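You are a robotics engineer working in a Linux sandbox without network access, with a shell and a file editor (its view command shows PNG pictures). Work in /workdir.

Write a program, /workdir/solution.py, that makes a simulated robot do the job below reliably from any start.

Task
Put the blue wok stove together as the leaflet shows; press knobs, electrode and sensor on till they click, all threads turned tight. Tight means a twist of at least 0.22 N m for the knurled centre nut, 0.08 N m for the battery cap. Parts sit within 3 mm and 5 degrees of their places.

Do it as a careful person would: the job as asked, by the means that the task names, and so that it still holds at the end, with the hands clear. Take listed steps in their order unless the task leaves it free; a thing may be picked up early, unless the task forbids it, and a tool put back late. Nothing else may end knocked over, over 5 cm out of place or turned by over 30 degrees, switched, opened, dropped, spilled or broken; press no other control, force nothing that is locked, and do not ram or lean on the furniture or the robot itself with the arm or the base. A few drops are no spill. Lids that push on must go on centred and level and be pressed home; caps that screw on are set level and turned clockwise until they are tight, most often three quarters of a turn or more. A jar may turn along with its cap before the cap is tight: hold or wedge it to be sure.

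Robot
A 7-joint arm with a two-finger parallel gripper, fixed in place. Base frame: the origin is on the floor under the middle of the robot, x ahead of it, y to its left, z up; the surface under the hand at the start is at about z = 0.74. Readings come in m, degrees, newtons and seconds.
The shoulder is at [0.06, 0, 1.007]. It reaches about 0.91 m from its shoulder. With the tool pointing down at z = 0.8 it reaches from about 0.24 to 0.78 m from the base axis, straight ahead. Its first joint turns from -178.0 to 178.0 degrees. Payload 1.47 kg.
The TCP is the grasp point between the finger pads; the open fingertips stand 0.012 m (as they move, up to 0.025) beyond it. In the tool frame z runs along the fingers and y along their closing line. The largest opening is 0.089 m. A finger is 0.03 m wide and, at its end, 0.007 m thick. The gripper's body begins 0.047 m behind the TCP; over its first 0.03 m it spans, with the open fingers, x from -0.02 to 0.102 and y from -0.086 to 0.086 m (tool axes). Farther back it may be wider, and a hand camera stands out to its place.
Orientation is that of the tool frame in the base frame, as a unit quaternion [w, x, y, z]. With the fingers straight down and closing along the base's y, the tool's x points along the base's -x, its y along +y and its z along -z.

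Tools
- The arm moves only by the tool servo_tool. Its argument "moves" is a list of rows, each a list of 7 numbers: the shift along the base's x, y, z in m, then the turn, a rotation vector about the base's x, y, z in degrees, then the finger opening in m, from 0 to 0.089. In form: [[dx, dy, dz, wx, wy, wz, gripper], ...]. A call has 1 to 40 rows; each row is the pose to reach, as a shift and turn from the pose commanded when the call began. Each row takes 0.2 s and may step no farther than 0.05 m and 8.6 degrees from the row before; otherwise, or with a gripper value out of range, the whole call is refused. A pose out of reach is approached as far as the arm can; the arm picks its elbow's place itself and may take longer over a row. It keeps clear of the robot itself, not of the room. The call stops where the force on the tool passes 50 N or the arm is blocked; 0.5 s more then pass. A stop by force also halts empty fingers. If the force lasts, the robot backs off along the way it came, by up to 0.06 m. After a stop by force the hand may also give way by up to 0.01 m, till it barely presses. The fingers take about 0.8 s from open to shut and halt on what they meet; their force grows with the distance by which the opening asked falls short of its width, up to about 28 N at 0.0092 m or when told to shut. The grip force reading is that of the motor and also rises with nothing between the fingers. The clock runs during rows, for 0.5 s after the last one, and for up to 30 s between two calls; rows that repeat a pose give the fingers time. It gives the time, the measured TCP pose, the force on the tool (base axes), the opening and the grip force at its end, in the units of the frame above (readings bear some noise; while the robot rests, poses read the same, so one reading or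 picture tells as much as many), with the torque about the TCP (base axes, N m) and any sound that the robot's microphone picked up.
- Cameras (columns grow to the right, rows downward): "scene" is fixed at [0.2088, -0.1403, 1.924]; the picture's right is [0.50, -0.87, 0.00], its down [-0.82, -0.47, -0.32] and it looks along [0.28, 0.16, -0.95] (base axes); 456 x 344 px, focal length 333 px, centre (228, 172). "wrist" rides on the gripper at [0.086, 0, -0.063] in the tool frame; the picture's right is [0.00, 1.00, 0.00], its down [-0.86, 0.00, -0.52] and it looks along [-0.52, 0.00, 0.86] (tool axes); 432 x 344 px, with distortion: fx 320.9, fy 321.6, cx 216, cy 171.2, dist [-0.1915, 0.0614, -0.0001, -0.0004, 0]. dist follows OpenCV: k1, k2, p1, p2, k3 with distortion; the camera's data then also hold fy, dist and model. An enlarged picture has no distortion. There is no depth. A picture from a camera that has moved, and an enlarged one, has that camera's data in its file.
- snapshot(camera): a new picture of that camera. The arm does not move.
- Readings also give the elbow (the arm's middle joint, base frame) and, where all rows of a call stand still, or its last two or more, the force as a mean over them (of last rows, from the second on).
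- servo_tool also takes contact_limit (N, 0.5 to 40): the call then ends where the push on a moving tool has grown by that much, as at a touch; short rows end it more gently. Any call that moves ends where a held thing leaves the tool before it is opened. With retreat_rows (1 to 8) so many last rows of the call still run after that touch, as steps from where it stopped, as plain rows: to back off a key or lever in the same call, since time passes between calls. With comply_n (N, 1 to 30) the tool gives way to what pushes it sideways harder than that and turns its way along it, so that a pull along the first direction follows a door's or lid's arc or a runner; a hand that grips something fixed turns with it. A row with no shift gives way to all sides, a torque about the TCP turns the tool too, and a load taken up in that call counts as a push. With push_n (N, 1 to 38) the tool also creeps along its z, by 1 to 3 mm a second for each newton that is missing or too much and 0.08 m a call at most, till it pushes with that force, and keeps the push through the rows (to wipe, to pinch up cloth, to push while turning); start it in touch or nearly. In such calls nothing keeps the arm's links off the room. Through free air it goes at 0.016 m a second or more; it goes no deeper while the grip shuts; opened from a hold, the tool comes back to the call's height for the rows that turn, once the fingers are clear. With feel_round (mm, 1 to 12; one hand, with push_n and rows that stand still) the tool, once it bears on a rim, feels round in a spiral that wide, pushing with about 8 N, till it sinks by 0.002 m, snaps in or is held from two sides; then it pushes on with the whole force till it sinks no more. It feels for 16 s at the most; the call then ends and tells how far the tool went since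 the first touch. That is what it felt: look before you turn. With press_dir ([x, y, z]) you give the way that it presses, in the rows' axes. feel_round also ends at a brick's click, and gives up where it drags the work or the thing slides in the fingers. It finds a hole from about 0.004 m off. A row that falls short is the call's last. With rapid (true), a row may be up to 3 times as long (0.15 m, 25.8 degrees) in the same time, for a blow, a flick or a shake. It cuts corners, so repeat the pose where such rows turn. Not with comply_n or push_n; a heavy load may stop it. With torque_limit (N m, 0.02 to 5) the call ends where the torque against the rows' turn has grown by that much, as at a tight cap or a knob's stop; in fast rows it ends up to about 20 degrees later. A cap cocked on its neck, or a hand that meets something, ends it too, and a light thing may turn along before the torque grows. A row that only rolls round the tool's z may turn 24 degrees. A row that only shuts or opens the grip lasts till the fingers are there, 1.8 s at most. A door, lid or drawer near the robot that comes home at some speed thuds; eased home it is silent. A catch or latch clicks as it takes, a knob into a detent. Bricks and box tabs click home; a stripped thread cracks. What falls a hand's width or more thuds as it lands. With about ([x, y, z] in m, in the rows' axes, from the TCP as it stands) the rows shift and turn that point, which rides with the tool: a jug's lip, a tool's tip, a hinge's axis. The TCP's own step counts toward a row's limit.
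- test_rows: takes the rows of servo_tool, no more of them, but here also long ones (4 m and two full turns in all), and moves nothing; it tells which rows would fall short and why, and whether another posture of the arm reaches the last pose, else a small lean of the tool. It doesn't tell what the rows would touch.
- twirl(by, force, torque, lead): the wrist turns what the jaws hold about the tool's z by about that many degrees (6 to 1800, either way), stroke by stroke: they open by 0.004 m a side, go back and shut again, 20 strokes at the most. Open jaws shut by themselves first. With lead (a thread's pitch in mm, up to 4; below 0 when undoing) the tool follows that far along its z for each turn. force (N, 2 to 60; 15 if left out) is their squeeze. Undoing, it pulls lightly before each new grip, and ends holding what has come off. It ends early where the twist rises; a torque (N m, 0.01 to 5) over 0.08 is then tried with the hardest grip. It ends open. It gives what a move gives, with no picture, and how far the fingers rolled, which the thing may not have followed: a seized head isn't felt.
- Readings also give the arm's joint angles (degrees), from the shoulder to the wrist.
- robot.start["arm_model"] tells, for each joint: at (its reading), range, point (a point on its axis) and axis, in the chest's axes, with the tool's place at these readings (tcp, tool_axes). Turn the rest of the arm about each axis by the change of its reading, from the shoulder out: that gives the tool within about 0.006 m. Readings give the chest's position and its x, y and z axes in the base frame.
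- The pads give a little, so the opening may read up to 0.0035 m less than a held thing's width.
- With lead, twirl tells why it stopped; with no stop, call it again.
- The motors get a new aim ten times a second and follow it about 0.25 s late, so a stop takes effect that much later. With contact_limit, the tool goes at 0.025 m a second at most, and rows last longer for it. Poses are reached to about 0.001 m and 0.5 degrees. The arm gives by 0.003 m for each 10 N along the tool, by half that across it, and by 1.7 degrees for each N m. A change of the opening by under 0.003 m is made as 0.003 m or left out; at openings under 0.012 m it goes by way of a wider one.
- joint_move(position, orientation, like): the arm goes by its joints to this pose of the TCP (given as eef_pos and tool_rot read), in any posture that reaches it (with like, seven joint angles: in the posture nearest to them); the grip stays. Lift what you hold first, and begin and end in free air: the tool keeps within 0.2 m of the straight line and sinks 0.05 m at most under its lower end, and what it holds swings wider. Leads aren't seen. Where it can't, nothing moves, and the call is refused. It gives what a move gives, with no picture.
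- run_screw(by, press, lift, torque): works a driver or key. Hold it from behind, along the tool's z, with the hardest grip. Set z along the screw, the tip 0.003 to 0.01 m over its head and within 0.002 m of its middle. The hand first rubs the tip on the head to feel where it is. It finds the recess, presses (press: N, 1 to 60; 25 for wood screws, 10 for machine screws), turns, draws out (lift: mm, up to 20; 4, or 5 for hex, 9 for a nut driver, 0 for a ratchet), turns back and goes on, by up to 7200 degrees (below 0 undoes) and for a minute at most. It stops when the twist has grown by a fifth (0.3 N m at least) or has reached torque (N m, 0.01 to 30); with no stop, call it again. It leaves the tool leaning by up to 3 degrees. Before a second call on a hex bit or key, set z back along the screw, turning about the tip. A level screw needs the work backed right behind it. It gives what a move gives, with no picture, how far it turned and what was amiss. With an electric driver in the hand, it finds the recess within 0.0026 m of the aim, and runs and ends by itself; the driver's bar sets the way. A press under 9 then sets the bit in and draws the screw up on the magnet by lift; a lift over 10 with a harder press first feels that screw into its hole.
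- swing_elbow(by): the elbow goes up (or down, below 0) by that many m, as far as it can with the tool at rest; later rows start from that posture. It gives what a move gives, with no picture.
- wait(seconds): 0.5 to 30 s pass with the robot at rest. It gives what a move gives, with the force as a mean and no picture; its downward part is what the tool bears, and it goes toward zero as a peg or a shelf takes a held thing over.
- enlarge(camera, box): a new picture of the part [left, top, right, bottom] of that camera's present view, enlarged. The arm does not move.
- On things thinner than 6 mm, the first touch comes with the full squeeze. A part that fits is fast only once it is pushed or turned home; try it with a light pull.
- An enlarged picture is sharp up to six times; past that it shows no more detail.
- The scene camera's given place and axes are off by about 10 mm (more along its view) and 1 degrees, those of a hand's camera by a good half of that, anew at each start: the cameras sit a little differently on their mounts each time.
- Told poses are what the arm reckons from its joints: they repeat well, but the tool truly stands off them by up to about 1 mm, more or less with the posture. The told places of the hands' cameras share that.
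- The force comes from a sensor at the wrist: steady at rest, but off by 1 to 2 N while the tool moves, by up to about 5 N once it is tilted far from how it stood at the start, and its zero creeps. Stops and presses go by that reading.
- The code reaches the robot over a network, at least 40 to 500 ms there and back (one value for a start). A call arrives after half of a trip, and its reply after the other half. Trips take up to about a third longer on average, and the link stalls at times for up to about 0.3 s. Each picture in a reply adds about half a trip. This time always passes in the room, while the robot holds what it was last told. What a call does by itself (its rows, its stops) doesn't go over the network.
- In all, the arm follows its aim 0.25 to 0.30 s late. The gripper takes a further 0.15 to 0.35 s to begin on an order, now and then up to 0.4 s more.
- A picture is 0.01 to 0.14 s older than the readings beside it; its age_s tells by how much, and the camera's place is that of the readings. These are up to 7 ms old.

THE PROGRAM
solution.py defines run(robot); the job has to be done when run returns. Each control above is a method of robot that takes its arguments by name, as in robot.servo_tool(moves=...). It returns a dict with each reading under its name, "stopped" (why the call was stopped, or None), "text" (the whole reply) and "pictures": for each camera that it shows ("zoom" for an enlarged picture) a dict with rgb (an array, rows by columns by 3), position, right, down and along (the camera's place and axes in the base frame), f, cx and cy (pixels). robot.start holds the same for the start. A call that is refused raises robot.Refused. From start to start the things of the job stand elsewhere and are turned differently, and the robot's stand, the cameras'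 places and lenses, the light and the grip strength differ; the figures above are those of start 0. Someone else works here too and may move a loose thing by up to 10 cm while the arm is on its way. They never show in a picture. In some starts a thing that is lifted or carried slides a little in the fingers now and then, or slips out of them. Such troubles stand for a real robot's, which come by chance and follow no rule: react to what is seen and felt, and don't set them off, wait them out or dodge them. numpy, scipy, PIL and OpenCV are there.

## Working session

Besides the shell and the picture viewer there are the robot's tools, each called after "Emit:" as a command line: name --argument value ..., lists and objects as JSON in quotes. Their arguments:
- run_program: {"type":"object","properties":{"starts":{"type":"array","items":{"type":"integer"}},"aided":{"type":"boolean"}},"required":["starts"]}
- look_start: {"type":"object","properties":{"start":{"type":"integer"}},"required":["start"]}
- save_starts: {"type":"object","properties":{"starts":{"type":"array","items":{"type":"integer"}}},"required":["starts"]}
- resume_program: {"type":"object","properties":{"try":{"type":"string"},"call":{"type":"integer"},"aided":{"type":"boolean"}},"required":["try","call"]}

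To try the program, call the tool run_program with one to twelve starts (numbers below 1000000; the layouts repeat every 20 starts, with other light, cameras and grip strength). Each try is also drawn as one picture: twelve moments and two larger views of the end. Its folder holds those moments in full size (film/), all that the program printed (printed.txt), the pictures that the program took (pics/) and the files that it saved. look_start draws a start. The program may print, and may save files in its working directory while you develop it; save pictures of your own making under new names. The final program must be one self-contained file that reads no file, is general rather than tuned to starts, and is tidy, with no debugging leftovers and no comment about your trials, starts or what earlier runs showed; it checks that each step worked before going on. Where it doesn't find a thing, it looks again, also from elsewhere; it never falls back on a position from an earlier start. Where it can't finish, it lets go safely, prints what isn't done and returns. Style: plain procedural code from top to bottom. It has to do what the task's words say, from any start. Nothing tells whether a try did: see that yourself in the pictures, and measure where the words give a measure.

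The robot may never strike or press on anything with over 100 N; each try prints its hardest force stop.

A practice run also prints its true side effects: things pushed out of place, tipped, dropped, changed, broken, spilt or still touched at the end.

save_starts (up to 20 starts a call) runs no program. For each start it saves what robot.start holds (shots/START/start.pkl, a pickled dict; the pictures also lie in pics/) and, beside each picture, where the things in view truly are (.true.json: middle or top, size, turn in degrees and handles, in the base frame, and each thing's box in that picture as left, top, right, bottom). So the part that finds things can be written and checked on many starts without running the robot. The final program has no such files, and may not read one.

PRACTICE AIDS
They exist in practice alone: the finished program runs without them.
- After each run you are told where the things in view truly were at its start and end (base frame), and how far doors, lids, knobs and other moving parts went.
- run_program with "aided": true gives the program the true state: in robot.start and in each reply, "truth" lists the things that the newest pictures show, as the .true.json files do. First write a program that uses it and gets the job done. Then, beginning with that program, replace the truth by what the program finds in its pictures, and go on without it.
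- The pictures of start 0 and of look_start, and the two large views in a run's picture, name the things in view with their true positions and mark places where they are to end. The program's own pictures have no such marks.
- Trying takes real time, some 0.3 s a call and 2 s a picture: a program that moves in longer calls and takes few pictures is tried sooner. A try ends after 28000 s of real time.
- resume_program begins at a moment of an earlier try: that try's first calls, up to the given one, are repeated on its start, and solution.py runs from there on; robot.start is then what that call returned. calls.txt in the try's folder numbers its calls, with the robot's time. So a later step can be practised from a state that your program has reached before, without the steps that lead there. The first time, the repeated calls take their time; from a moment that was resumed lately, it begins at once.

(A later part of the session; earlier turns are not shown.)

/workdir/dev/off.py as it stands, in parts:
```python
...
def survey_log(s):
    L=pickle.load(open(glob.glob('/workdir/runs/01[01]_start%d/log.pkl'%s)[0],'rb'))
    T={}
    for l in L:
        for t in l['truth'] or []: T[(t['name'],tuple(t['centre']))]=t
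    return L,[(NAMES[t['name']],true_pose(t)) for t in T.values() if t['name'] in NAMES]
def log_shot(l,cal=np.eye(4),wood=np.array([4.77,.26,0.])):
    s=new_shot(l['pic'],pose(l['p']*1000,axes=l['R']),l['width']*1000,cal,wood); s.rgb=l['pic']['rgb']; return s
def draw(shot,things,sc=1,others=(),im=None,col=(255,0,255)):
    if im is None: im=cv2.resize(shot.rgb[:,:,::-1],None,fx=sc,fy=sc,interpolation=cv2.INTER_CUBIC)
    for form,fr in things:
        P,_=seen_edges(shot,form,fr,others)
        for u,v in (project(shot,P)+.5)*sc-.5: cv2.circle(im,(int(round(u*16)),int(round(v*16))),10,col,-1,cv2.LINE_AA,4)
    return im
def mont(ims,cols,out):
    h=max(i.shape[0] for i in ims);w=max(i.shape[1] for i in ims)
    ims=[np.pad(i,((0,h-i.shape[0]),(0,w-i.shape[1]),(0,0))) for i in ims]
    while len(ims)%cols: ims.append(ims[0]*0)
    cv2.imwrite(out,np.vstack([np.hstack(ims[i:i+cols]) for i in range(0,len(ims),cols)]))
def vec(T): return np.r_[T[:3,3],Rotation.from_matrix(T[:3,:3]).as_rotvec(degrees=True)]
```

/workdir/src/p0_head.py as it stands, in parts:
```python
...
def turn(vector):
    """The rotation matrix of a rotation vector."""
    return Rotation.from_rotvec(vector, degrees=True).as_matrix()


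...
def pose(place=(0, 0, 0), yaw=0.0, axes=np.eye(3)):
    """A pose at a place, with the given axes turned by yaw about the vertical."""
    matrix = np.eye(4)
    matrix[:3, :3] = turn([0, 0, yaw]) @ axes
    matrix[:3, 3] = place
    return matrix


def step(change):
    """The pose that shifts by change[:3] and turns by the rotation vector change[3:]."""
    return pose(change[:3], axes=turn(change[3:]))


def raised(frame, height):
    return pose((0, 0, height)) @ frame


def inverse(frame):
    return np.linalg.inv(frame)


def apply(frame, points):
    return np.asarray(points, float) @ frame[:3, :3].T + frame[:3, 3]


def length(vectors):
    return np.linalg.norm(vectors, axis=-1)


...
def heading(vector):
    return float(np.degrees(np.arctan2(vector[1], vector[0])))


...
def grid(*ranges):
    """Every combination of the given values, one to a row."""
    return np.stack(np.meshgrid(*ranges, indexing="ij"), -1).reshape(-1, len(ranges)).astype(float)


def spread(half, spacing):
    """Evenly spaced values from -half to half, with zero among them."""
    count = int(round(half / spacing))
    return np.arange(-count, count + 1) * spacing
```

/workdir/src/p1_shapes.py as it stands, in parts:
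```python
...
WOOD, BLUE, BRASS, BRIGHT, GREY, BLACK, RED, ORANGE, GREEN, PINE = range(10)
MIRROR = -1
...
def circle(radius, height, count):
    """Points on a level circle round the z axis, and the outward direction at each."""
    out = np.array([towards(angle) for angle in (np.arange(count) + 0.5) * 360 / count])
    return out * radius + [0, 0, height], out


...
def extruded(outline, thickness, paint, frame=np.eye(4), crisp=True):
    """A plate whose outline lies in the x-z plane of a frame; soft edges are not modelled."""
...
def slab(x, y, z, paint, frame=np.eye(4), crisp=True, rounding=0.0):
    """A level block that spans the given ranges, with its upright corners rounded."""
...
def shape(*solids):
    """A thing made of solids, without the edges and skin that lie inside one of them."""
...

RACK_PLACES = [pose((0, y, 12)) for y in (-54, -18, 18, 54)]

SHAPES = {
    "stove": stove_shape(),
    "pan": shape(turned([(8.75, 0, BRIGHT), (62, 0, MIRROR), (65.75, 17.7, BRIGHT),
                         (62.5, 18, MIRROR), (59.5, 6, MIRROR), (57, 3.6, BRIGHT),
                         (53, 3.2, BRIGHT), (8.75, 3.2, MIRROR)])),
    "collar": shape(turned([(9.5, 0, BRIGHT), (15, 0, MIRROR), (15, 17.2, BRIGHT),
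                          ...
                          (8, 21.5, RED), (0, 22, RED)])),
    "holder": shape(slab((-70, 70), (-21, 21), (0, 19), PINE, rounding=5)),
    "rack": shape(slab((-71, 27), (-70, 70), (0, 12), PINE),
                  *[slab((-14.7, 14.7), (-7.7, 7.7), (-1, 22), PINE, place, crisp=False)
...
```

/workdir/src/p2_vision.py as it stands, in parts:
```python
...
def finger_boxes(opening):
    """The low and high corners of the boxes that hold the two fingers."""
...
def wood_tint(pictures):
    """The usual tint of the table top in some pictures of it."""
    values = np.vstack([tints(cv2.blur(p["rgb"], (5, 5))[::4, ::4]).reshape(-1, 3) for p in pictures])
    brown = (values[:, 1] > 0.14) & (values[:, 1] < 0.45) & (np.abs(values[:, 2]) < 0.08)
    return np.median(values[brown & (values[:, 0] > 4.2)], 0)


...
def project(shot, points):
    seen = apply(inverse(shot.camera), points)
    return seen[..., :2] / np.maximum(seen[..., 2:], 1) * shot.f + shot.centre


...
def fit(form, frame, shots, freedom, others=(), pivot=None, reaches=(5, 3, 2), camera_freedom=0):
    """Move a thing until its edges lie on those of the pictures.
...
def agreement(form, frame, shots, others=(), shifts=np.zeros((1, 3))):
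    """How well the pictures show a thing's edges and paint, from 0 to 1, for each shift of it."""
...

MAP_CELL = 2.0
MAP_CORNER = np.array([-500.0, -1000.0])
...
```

View /workdir/tmp/a.png

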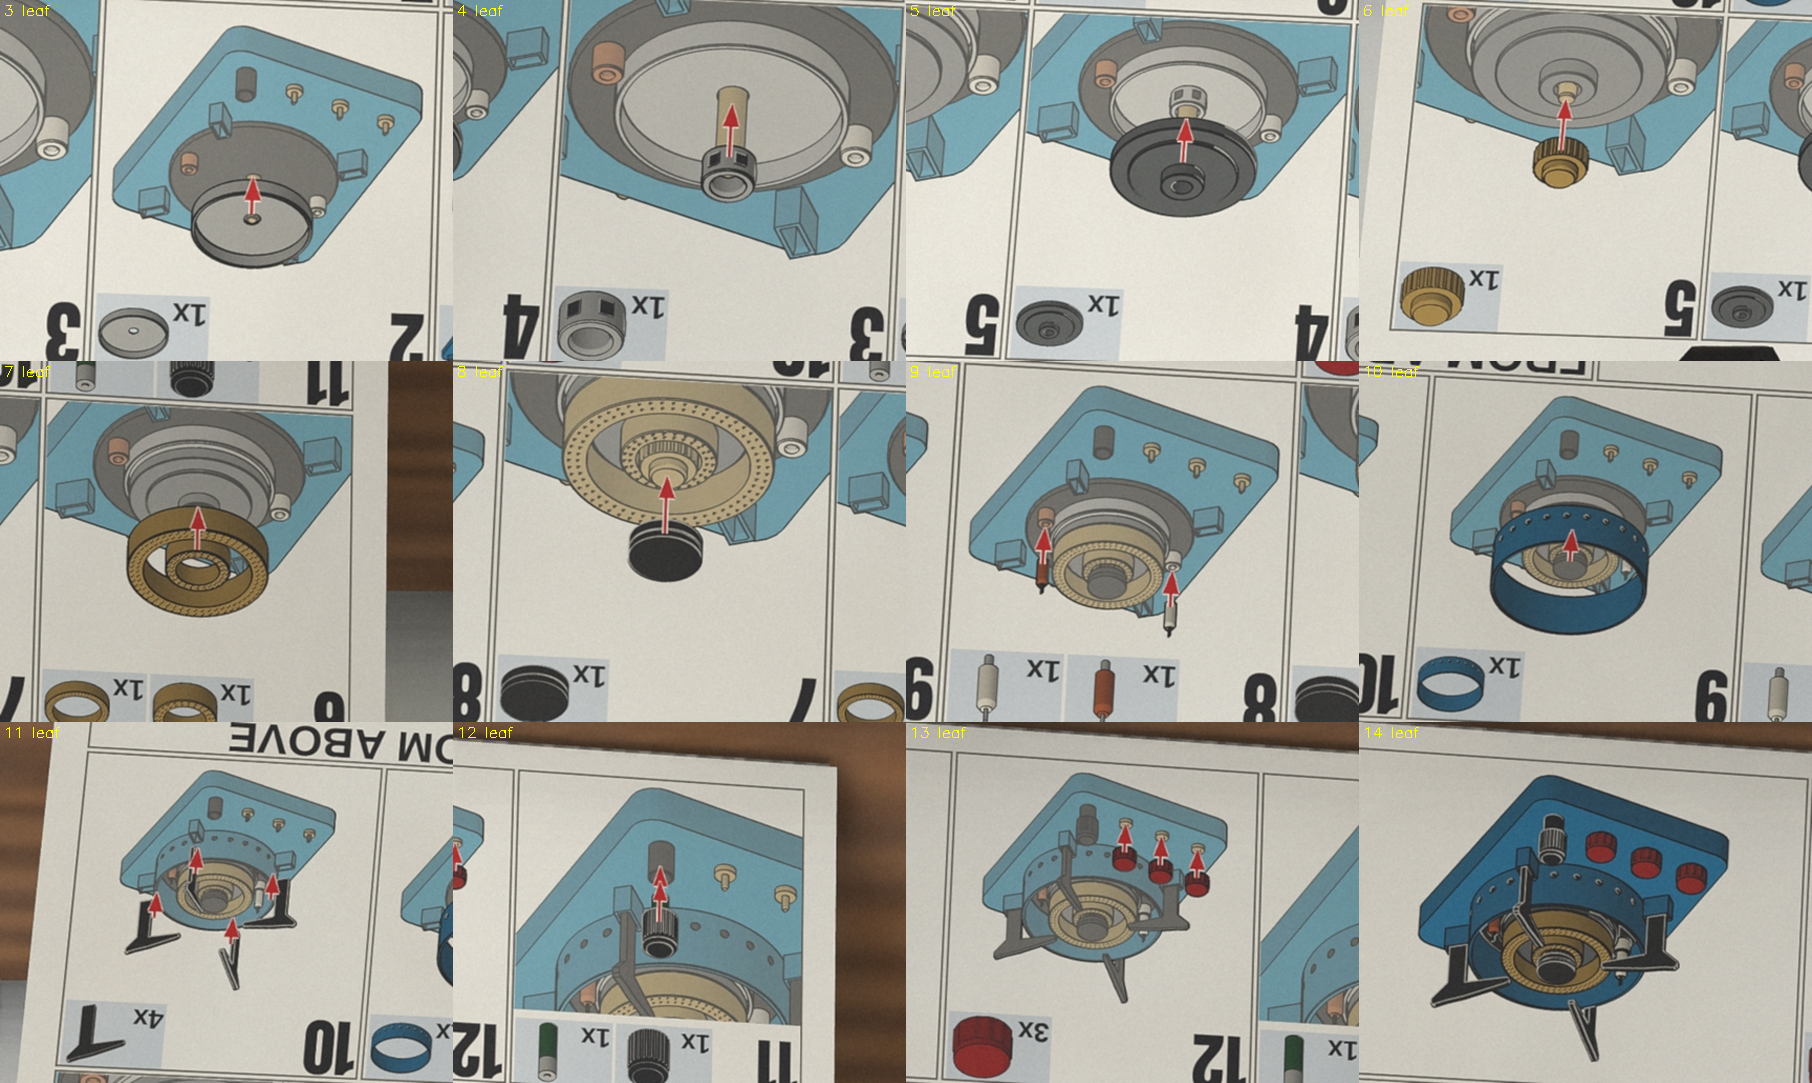

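```bash
cd /workdir && python3 - <<'EOF'
s=open('src/p1_shapes.py').read()
s=s.replace('''    "holder": shape(slab((-70, 70), (-21, 21), (0, 19), PINE, rounding=5)),
    "rack": shape(slab((-71, 27), (-70, 70), (0, 12), PINE),''','''    "leaflet": leaflet_shape(),
    "holder": shape(slab((-71, 71), (-21.5, 21.5), (0, 19), PINE, rounding=5)),
    "rack": shape(slab((-71, 27), (-67, 67), (0, 12), PINE),''')
s=s.replace('''RACK_PLACES = [pose((0, y, 12)) for y in (-54, -18, 18, 54)]
''','''def leaflet_shape():
    """A folded card; its origin is the middle of its front foot and x points to its back."""
    outline = [(-212, 0), (212, 0), (212, 315), (-212, 315)]
    front = extruded(outline, 1, BRIGHT, step([0, 0, 0, 0, 30, 0]) @ pose(yaw=90))
    front.skin[front.skin[:, 2] > 70, 6] = MIRROR
    back = extruded(outline, 1, MIRROR, step([315, 0, 0, 0, -30, 0]) @ pose(yaw=90), crisp=False)
    return shape(front, back)


RACK_PLACES = [pose((0, y, 12)) for y in (-54, -18, 18, 54)]
HOLDER_PLACES = [pose((x, 0, 8)) for x in (-50, 0, 50)]
''')
open('src/p1_shapes.py','w').write(s)
s=open('src/p2_vision.py').read()
i=s.index('MAP_CELL = 2.0')
s=s[:i]+'''MAP_CORNER = np.array([-600.0, -1000.0])
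MAP_SPAN = np.array([1700.0, 2000.0])


def clear_of_fingers(shot):
    mask = np.ones(shot.size[::-1], np.uint8)
    for box in finger_boxes(shot.opening):
        pixels = project(shot, apply(shot.hand, grid(*box.T)))
        cv2.fillConvexPoly(mask, cv2.convexHull(np.clip(pixels, -9999, 9999).astype(np.int32)), 0)
    return mask


def paint_map(shots, paint, height, cell):
    """A map of where some picture shows a paint, if that paint lies at the given height."""
    size = tuple(int(n) for n in MAP_SPAN / cell)
    found = np.zeros(size[::-1], np.uint8)
    for shot in shots:
        corners = shot.camera[:2, 3] + grid((0, 50), (0, 50))
        pixels = project(shot, np.c_[corners, np.full(4, height)])
        warp = cv2.getPerspectiveTransform(np.float32(pixels), np.float32((corners - MAP_CORNER) / cell))
        seen = cv2.warpPerspective(shot.paints[paint] * clear_of_fingers(shot), warp, size)
        found = np.maximum(found, seen)
    return found.astype(np.float32) / 255


def stamp(cells, size):
    """A kernel that sums a map over some offsets from its middle."""
    kernel = np.zeros((2 * size + 1, 2 * size + 1), np.float32)
    u, v = np.round(cells[:, :2]).astype(int).T + size
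    np.add.at(kernel, (v, u), 1)
    return kernel


def likely_poses(form, rest, yaws, shots, count):
    """Poses at which the paints in some pictures suggest a thing that rests like `rest`."""
    cell = 2.0 if len(yaws) == 1 or form.radius < 65 else 4.0
    points, normals = apply(rest, form.skin[:, :3]), form.skin[:, 3:6] @ rest[:3, :3].T
    on_top = (normals[:, 2] > 0.45) & (form.skin[:, 6] != MIRROR)
    rest = pose((*-points[on_top, :2].mean(0), 0)) @ rest
    points, paints = apply(rest, form.skin[on_top, :3]), form.skin[on_top, 6].astype(int)
    hull = apply(rest, form.hull[form.hull[:, 2] < 110])
    size = int((length(hull[:, :2]).max() + 14) / cell) + 2
    gaps = cv2.distanceTransform(np.uint8(stamp(hull / cell, size) == 0), cv2.DIST_L2, 5) * cell
    border = (np.argwhere((gaps > 7) & (gaps < 12))[:, ::-1] - size) * cell
    border = np.c_[border, np.zeros(len(border))]

    layers = np.c_[paints, np.round(points[:, 2] / 12)]
    terms = []
    for layer in np.unique(layers, axis=0):
        among = (layers == layer).all(1)
        found = paint_map(shots, int(layer[0]), points[among, 2].mean(), cell)
        terms.append((found, points[among], 1 / len(points)))
    terms.append((0.4 * (paint_map(shots, WOOD, TABLE, cell) - terms[0][0]), border, 1 / len(border)))
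    scores = np.array([
        sum(weight * cv2.filter2D(found, -1, stamp(apply(pose(yaw=yaw), at) / cell, size))
            for found, at, weight in terms) for yaw in yaws])

    best = cv2.GaussianBlur(scores.max(0), (0, 0), 1)
    poses = []
    while len(poses) < count and best.max() > 0.3:
        v, u = np.unravel_index(best.argmax(), best.shape)
        place = (*(np.array([u, v]) * cell + MAP_CORNER), 0)
        poses.append(pose(place, yaws[scores[:, v, u].argmax()]) @ rest)
        cv2.circle(best, (int(u), int(v)), min(size - 5, 16), 0, -1)
    return poses

'''
open('src/p2_vision.py','w').write(s)
EOF
cat > /tmp/t.py <<'EOF'
exec(open('/workdir/dev/off.py').read())
CAL=pickle.load(open('tmp/cal.pkl','rb')); _,POSES=pickle.load(open('tmp/col.pkl','rb'))
for s in map(int,sys.argv[1:]):
    L,T=survey_log(s); cal,f2=CAL[s]
    wood=wood_tint([l['pic'] for l in L if l['name']=='tile'])
    Z=[log_shot(l,cal,wood) for l in L if l['name'] in('tile',)]
    t=time.time(); out=[]
    az=heading(f2[:2,3]-[60,0])
    for k,yaws in [('leaflet',az+spread(48,6))]:
        C=likely_poses(SHAPES[k],pose((0,0,TABLE)),yaws,Z,3); t1=time.time()-t
        R=[]
        for c in C:
            f=fit(SHAPES[k],c,Z,(20,20,0,0,0,5),reaches=(40,25,12,6,3))
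            R.append((f,agreement(SHAPES[k],f,Z)[0]))
        i=np.argmax([r[1] for r in R]); f=R[i][0]
        out.append(f"{k} {i} {[round(float(r[1]),2) for r in R]} {vec(inverse(f2)@f)[[0,1,5]]} {vec(inverse(f)@C[i])[[0,1,5]]}")
    print(s,round(t1),round(time.time()-t),' | '.join(out))
EOF
python3 /tmp/t.py 0 1 2 3 4 5 6 7 8 9 > /tmp/o1 & python3 /tmp/t.py 10 11 12 13 14 15 16 17 18 19 > /tmp/o2; wait; cat /tmp/o1 /tmp/o2; head -12 runs/010_start0/calls.txt
```

```text
0 1 2 leaflet 2 [0.04, 0.07, 0.12] [-310.8   379.75    3.42] [ 7.87 -2.61 -6.07]
1 1 2 leaflet 0 [0.15, 0.09, 0.04] [-259.62  412.08    0.01] [ -0.13 -36.07  -2.18]
2 1 2 leaflet 0 [0.09, 0.06, 0.07] [-317.49  386.3    -4.17] [-21.73 -33.99   5.19]
3 1 2 leaflet 0 [0.09, 0.07, 0.07] [-240.28  345.28    1.02] [-35.1   20.24  -3.51]
4 1 2 leaflet 1 [0.03, 0.04, 0.03] [-289.71  312.5     8.92] [-3.21 17.44 -7.12]
5 1 2 leaflet 1 [0.02, 0.04, 0.03] [-286.99  175.99    5.34] [-5.99 71.98 -1.57]
6 1 2 leaflet 1 [0.04, 0.07, 0.05] [-345.69  222.36   12.82] [-11.75  39.75  -3.31]
7 1 2 leaflet 1 [0.06, 0.11, 0.06] [-265.7   287.31   -6.04] [-10.86 131.    -2.87]
8 1 2 leaflet 2 [0.08, 0.06, 0.17] [-294.1   217.93   -0.38] [-9.31 15.7  -1.03]
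9 1 2 leaflet 0 [0.13, 0.08, 0.0] [-229.73  509.23   -0.55] [-35.09  11.42   2.57]
10 1 2 leaflet 1 [0.09, 0.11, 0.08] [-260.12  429.28  -12.94] [-19.59 -22.7   12.74]
11 1 2 leaflet 1 [0.08, 0.16, 0.1] [-264.44  449.83  -11.06] [-12.62   5.28   9.23]
12 1 2 leaflet 2 [0.08, 0.08, 0.09] [-265.76  494.29  -10.55] [-19.7   -2.65   0.6 ]
13 1 2 leaflet 0 [0.09, 0.05, 0.06] [-316.89  310.04   14.02] [ 0.98  6.93 -6.98]
14 1 2 leaflet 0 [0.1, 0.03, 0.04] [-300.14  336.44   -7.19] [-5.02 24.35  4.22]
15 1 2 leaflet 0 [0.12, 0.11, 0.07] [-252.95  330.39    8.32] [-6.35 19.48 -7.9 ]
16 1 2 leaflet 1 [0.06, 0.06, 0.04] [-327.15  317.49   -1.38] [-10.16 -26.06   0.24]
17 1 2 leaflet 2 [0.07, 0.03, 0.09] [-273.31  436.03  -15.89] [  1.88 -64.1   12.33]
18 1 2 leaflet 0 [0.13, 0.01, 0.02] [-255.4   503.01    0.51] [-0.25 15.21 -3.99]
19 1 2 leaflet 0 [0.11, 0.07, 0.04] [ 225.37 -495.05 -168.86] [-12.04  -3.12  -5.74]
1 1.5 s servo_tool
2 5.4 s joint_move
3 5.8 s enlarge
4 6.3 s enlarge
5 6.9 s enlarge
6 7.4 s enlarge
7 7.9 s enlarge
8 9.8 s joint_move
9 10.2 s enlarge
10 10.7 s enlarge
11 11.2 s enlarge
12 11.8 s enlarge
```

```bash
cd /workdir && python3 - <<'EOF'
s=open('src/p2_vision.py').read()
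s=s.replace('''def likely_poses(form, rest, yaws, shots, count):
    """Poses at which the paints in some pictures suggest a thing that rests like `rest`."""''','''def likely_poses(form, rest, yaws, shots, count, centre, within):
    """Poses near a centre at which the paints suggest a thing that rests like `rest`."""''')
s=s.replace('''    poses = []
    while len(poses) < count and best.max() > 0.3:''','''    best[length(np.dstack(np.indices(best.shape)[::-1]) * cell + MAP_CORNER - centre[:2]) > within] = 0
    poses = []
    while len(poses) < count and best.max() > 0.3:''')
open('src/p2_vision.py','w').write(s)
EOF
sed -i 's/yaws,Z,3); t1/yaws,Z,3,f2[:3,3]+270*towards(az),230); t1/' /tmp/t.py
python3 /tmp/t.py 0 1 2 3 4 5 6 7 8 9 > /tmp/o1 & python3 /tmp/t.py 10 11 12 13 14 15 16 17 18 19 > /tmp/o2; wait; cat /tmp/o1 /tmp/o2
```

```text
0 1 2 leaflet 2 [0.17, 0.11, 0.73] [224.41 -38.05  -4.13] [-3.25 -0.67  1.48]
1 1 2 leaflet 0 [0.21, 0.09, 0.1] [354.2  -84.63  -3.88] [-39.73  14.45   1.71]
2 1 2 leaflet 0 [0.74, 0.47, 0.49] [205.65  96.86   6.98] [41.38 -9.3   0.04]
3 1 2 leaflet 0 [0.73, 0.42, 0.08] [254.75  75.5    1.61] [42.2  -8.15  1.9 ]
4 1 2 leaflet 0 [0.33, 0.13, 0.27] [311.37 -64.6   -4.95] [-25.52  -0.86   0.75]
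5 1 2 leaflet 1 [0.12, 0.31, 0.14] [321.51 -80.25  -3.73] [-37.23   7.59   1.51]
6 1 2 leaflet 2 [0.12, 0.09, 0.16] [233.27 -44.04  21.78] [ 7.77 13.21 -6.27]
7 1 2 leaflet 1 [0.02, 0.07, 0.03] [320.51 -46.37  45.6 ] [11.54 31.62  5.49]
8 1 2 leaflet 0 [0.25, 0.2, 0.12] [330.86 -42.77   1.56] [-28.46  15.36   3.04]
9 1 2 leaflet 0 [0.4, 0.09, 0.32] [315.32  23.34  -0.96] [-30.08  -1.64   2.98]
10 1 2 leaflet 2 [0.09, 0.11, 0.15] [323.29   0.15   5.16] [ 26.75 -21.14   0.64]
11 1 2 leaflet 0 [0.21, 0.17, 0.09] [297.78 -14.4    2.76] [-26.66  16.25   1.41]
12 1 2 leaflet 0 [0.27, 0.08, 0.12] [307.88 -13.88  -1.42] [-22.54  -1.78   3.47]
13 1 2 leaflet 0 [0.16, 0.15, 0.13] [287.39 -29.46   6.62] [34.64 22.89  0.42]
14 1 2 leaflet 1 [0.07, 0.08, 0.03] [275.28  30.78  14.72] [ 1.7  -6.17  6.31]
15 1 2 leaflet 1 [0.09, 0.12, 0.06] [329.07 -96.77   1.81] [ 21.47 -19.41  -1.38]
16 1 2 leaflet 2 [0.12, 0.11, 0.12] [264.22 -16.22   5.91] [ 0.5  27.31  4.94]
17 1 2 leaflet 1 [0.13, 0.2, 0.05] [286.42 -56.32  -7.43] [ 23.22 -53.54   9.87]
18 1 2 leaflet 1 [0.17, 0.34, 0.04] [345.56  42.2    2.4 ] [-36.04  32.08   0.12]
19 1 2 leaflet 1 [0.08, 0.1, 0.09] [-389.78  -54.98 -159.77] [-16.31  23.06  -2.82]
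```

```bash
cd /workdir && python3 - <<'EOF'
s=open('src/p2_vision.py').read()
i=s.index('def stamp(')
s=s[:i]+'''def stamp(cells, size):
    """A kernel that sums a map over some offsets from its middle."""
    kernel = np.zeros((2 * size + 1, 2 * size + 1), np.float32)
    u, v = np.round(cells[:, :2]).astype(int).T + size
    np.add.at(kernel, (v, u), 1)
    return kernel


def best_matches(terms, cell, yaws, count, centre, within):
    """Level poses near a centre at which the sum of some maps' means over some points peaks."""
    size = int(max(length(points[:, :2]).max() for _, points in terms) / cell) + 2
    scores = np.array([
        sum(cv2.filter2D(found, -1, stamp(points[:, :2] @ turn([0, 0, -yaw])[:2, :2] / cell, size))
            / len(points) for found, points in terms) for yaw in yaws])
    best = cv2.GaussianBlur(scores.max(0), (0, 0), 1)
    places = np.dstack(np.indices(best.shape)[::-1]) * cell + MAP_CORNER
    best[length(places - centre[:2]) > within] = 0
    poses = []
    while len(poses) < count and best.max() > 0.3:
        v, u = np.unravel_index(best.argmax(), best.shape)
        poses.append(pose((*places[v, u], 0), yaws[scores[:, v, u].argmax()]))
        cv2.circle(best, (int(u), int(v)), min(size - 3, 16), 0, -1)
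    return poses


def likely_poses(form, rest, yaws, shots, count, centre, within):
    """Poses near a centre at which the paints suggest a thing that rests like `rest`."""
    cell = 2.0 if len(yaws) == 1 or form.radius < 65 else 4.0
    rest = pose((*-apply(rest, form.middle)[:2], 0)) @ rest
    tops = form.skin[(form.skin[:, 3:6] @ rest[2, :3] > 0.5) & (form.skin[:, 6] != MIRROR)]
    points = apply(rest, tops[:, :3])
    layers = np.c_[tops[:, 6], np.round(points[:, 2] / 12)]
    terms, own_paint = [], 0
    for layer in np.unique(layers, axis=0):
        among = (layers == layer).all(1)
        found = paint_map(shots, int(layer[0]), points[among, 2].mean(), cell) * among.mean()
        terms.append((found, points[among]))
        own_paint = own_paint + found

    hull = apply(rest, form.hull)
    size = int((length(hull[:, :2]).max() + 14) / cell)
    gaps = cv2.distanceTransform(np.uint8(stamp(hull / cell, size) == 0), cv2.DIST_L2, 5) * cell
    border = (np.argwhere((gaps > 7) & (gaps < 12))[:, ::-1] - size) * cell
    terms.append((0.4 * (paint_map(shots, WOOD, TABLE, cell) - own_paint), border))
    return [place @ rest for place in best_matches(terms, cell, yaws, count, centre, within)]


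def likely_leaflet_poses(shots, yaws, centre, within):
    """The leaflet's foot is a stretch where the wood ends at something pale."""
    wood = paint_map(shots, WOOD, TABLE, 4)
    pale = np.maximum(paint_map(shots, BRIGHT, TABLE, 4), paint_map(shots, GREY, TABLE, 4))
    terms = [(0.5 * wood, grid((-4, -8, -12, -16), spread(208, 4))),
             (0.5 * (pale - wood), grid((4, 8, 12, 16), spread(208, 4))),
             (0.3 * (wood - pale), grid((4, 8, 12), (-232, -224, 224, 232)))]
    return [raised(place, TABLE) for place in best_matches(terms, 4, yaws, 4, centre, within)]

'''
open('src/p2_vision.py','w').write(s)
s=open('/tmp/t.py').read()
s=s.replace("likely_poses(SHAPES[k],pose((0,0,TABLE)),yaws,Z,3,","likely_leaflet_poses(Z,yaws,").replace("spread(48,6)","spread(48,3)").replace("(40,25,12,6,3)","(20,12,6,3)")
open('/tmp/t.py','w').write(s)
EOF
python3 /tmp/t.py 0 1 2 3 4 5 6 7 8 9 > /tmp/o1 & python3 /tmp/t.py 10 11 12 13 14 15 16 17 18 19 > /tmp/o2; wait; cat /tmp/o1 /tmp/o2
```

```text
0 1 2 leaflet 0 [0.73, 0.36, 0.32, 0.06] [224.41 -38.06  -4.13] [ 0.11  0.68 -1.52]
1 1 2 leaflet 0 [0.74, 0.42, 0.37, 0.36] [258.84 -82.9   -2.92] [-0.04 -1.86  0.75]
2 1 2 leaflet 0 [0.74, 0.42, 0.44, 0.34] [205.65  96.89   6.98] [-0.67  2.91  0.04]
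3 1 2 leaflet 0 [0.73, 0.42, 0.41, 0.44] [254.75  75.5    1.61] [ 1.91 -0.84 -1.1 ]
4 1 2 leaflet 0 [0.72, 0.41, 0.33, 0.05] [223.47 -55.48  -5.11] [ 0.38 -5.01  0.91]
5 1 2 leaflet 0 [0.7, 0.34, 0.33, 0.07] [236.38 -67.71  -3.86] [-0.24  2.62 -1.37]
6 1 2 leaflet 0 [0.7, 0.34, 0.33, 0.32] [186.07 -41.76   7.81] [-0.43 -0.09 -1.3 ]
7 1 2 leaflet 0 [0.71, 0.31, 0.32, 0.02] [170.96 -84.84  -1.56] [-0.85 -2.13  1.65]
8 1 2 leaflet 0 [0.73, 0.3, 0.23, 0.12] [241.42 -26.67   1.56] [ 0.98 -2.03  0.04]
9 1 2 leaflet 0 [0.73, 0.36, 0.4, 0.09] [225.33  24.13  -1.02] [-0.46  1.74  0.04]
10 1 2 leaflet 0 [0.7, 0.35, 0.42, 0.21] [230.86   2.89   0.8 ] [ 0.18  3.92 -1.  ]
11 1 2 leaflet 0 [0.75, 0.33, 0.21, 0.13] [201.57  -4.13   5.07] [ 0.88  1.11 -0.9 ]
12 1 2 leaflet 0 [0.72, 0.36, 0.34, 0.06] [222.01 -11.94  -1.83] [-0.98 -2.41  0.88]
13 1 2 leaflet 0 [0.69, 0.33, 0.33, 0.21] [205.55 -53.87   7.98] [-0.6   2.46 -0.94]
14 1 2 leaflet 0 [0.64, 0.33, 0.32, 0.07] [222.66  41.74  -1.15] [-1.2   0.62  1.19]
15 1 2 leaflet 0 [0.74, 0.37, 0.31, 0.07] [238.11 -38.88  -4.38] [-0.99  1.86 -1.2 ]
16 1 2 leaflet 0 [0.74, 0.37, 0.32, 0.14] [162.38 -14.    -1.68] [ 0.4  -1.67  0.53]
17 1 2 leaflet 0 [0.73, 0.43, 0.38, 0.34] [249.51 -71.52   4.29] [0.81 1.91 1.15]
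18 1 2 leaflet 0 [0.73, 0.39, 0.37, 0.08] [253.61  37.6    2.27] [ 1.27 -0.08  0.25]
19 1 2 leaflet 0 [0.73, 0.35, 0.05, 0.35] [-260.8   -62.66 -177.85] [ 1.54 -0.52  0.25]
```

```bash
cd /workdir && cat > /tmp/t.py <<'EOF'
exec(open('/workdir/dev/off.py').read())
CAL=pickle.load(open('tmp/cal.pkl','rb')); _,POSES=pickle.load(open('tmp/col.pkl','rb'))
L=pickle.load(open('runs/007_start0/log.pkl','rb'))
cal=CAL[0][0]; ims=[]
for k,n in (('pan','pan'),('burner','burner'),('burner cap','cap'),('collar','collar')):
    Z=[log_shot(l,cal) for l in L if l['name']==n]
    f=[p for a,p in POSES[0] if a==k][0]
    f=fit(SHAPES[k],f,Z,(2,2,0,0,0,0),reaches=(8,5,3))
    for z in Z[-3:]:
        g=fit(SHAPES[k],f,[z],(1,1,0,0,0,0),reaches=(5,3))
        px=project(z,apply(g,SHAPES[k].hull)); lo=px.min(0)-12; hi=px.max(0)+12; sc=min(600/(hi-lo)[0],420/(hi-lo)[1])
        im=draw(z,[(SHAPES[k],g)],sc); lo=np.maximum(lo*sc,0).astype(int); hi=(hi*sc).astype(int)
        ims.append(im[lo[1]:hi[1],lo[0]:hi[0]])
mont(ims,3,'tmp/a.png')
EOF
python3 /tmp/t.py
```

```text
(no output)
```

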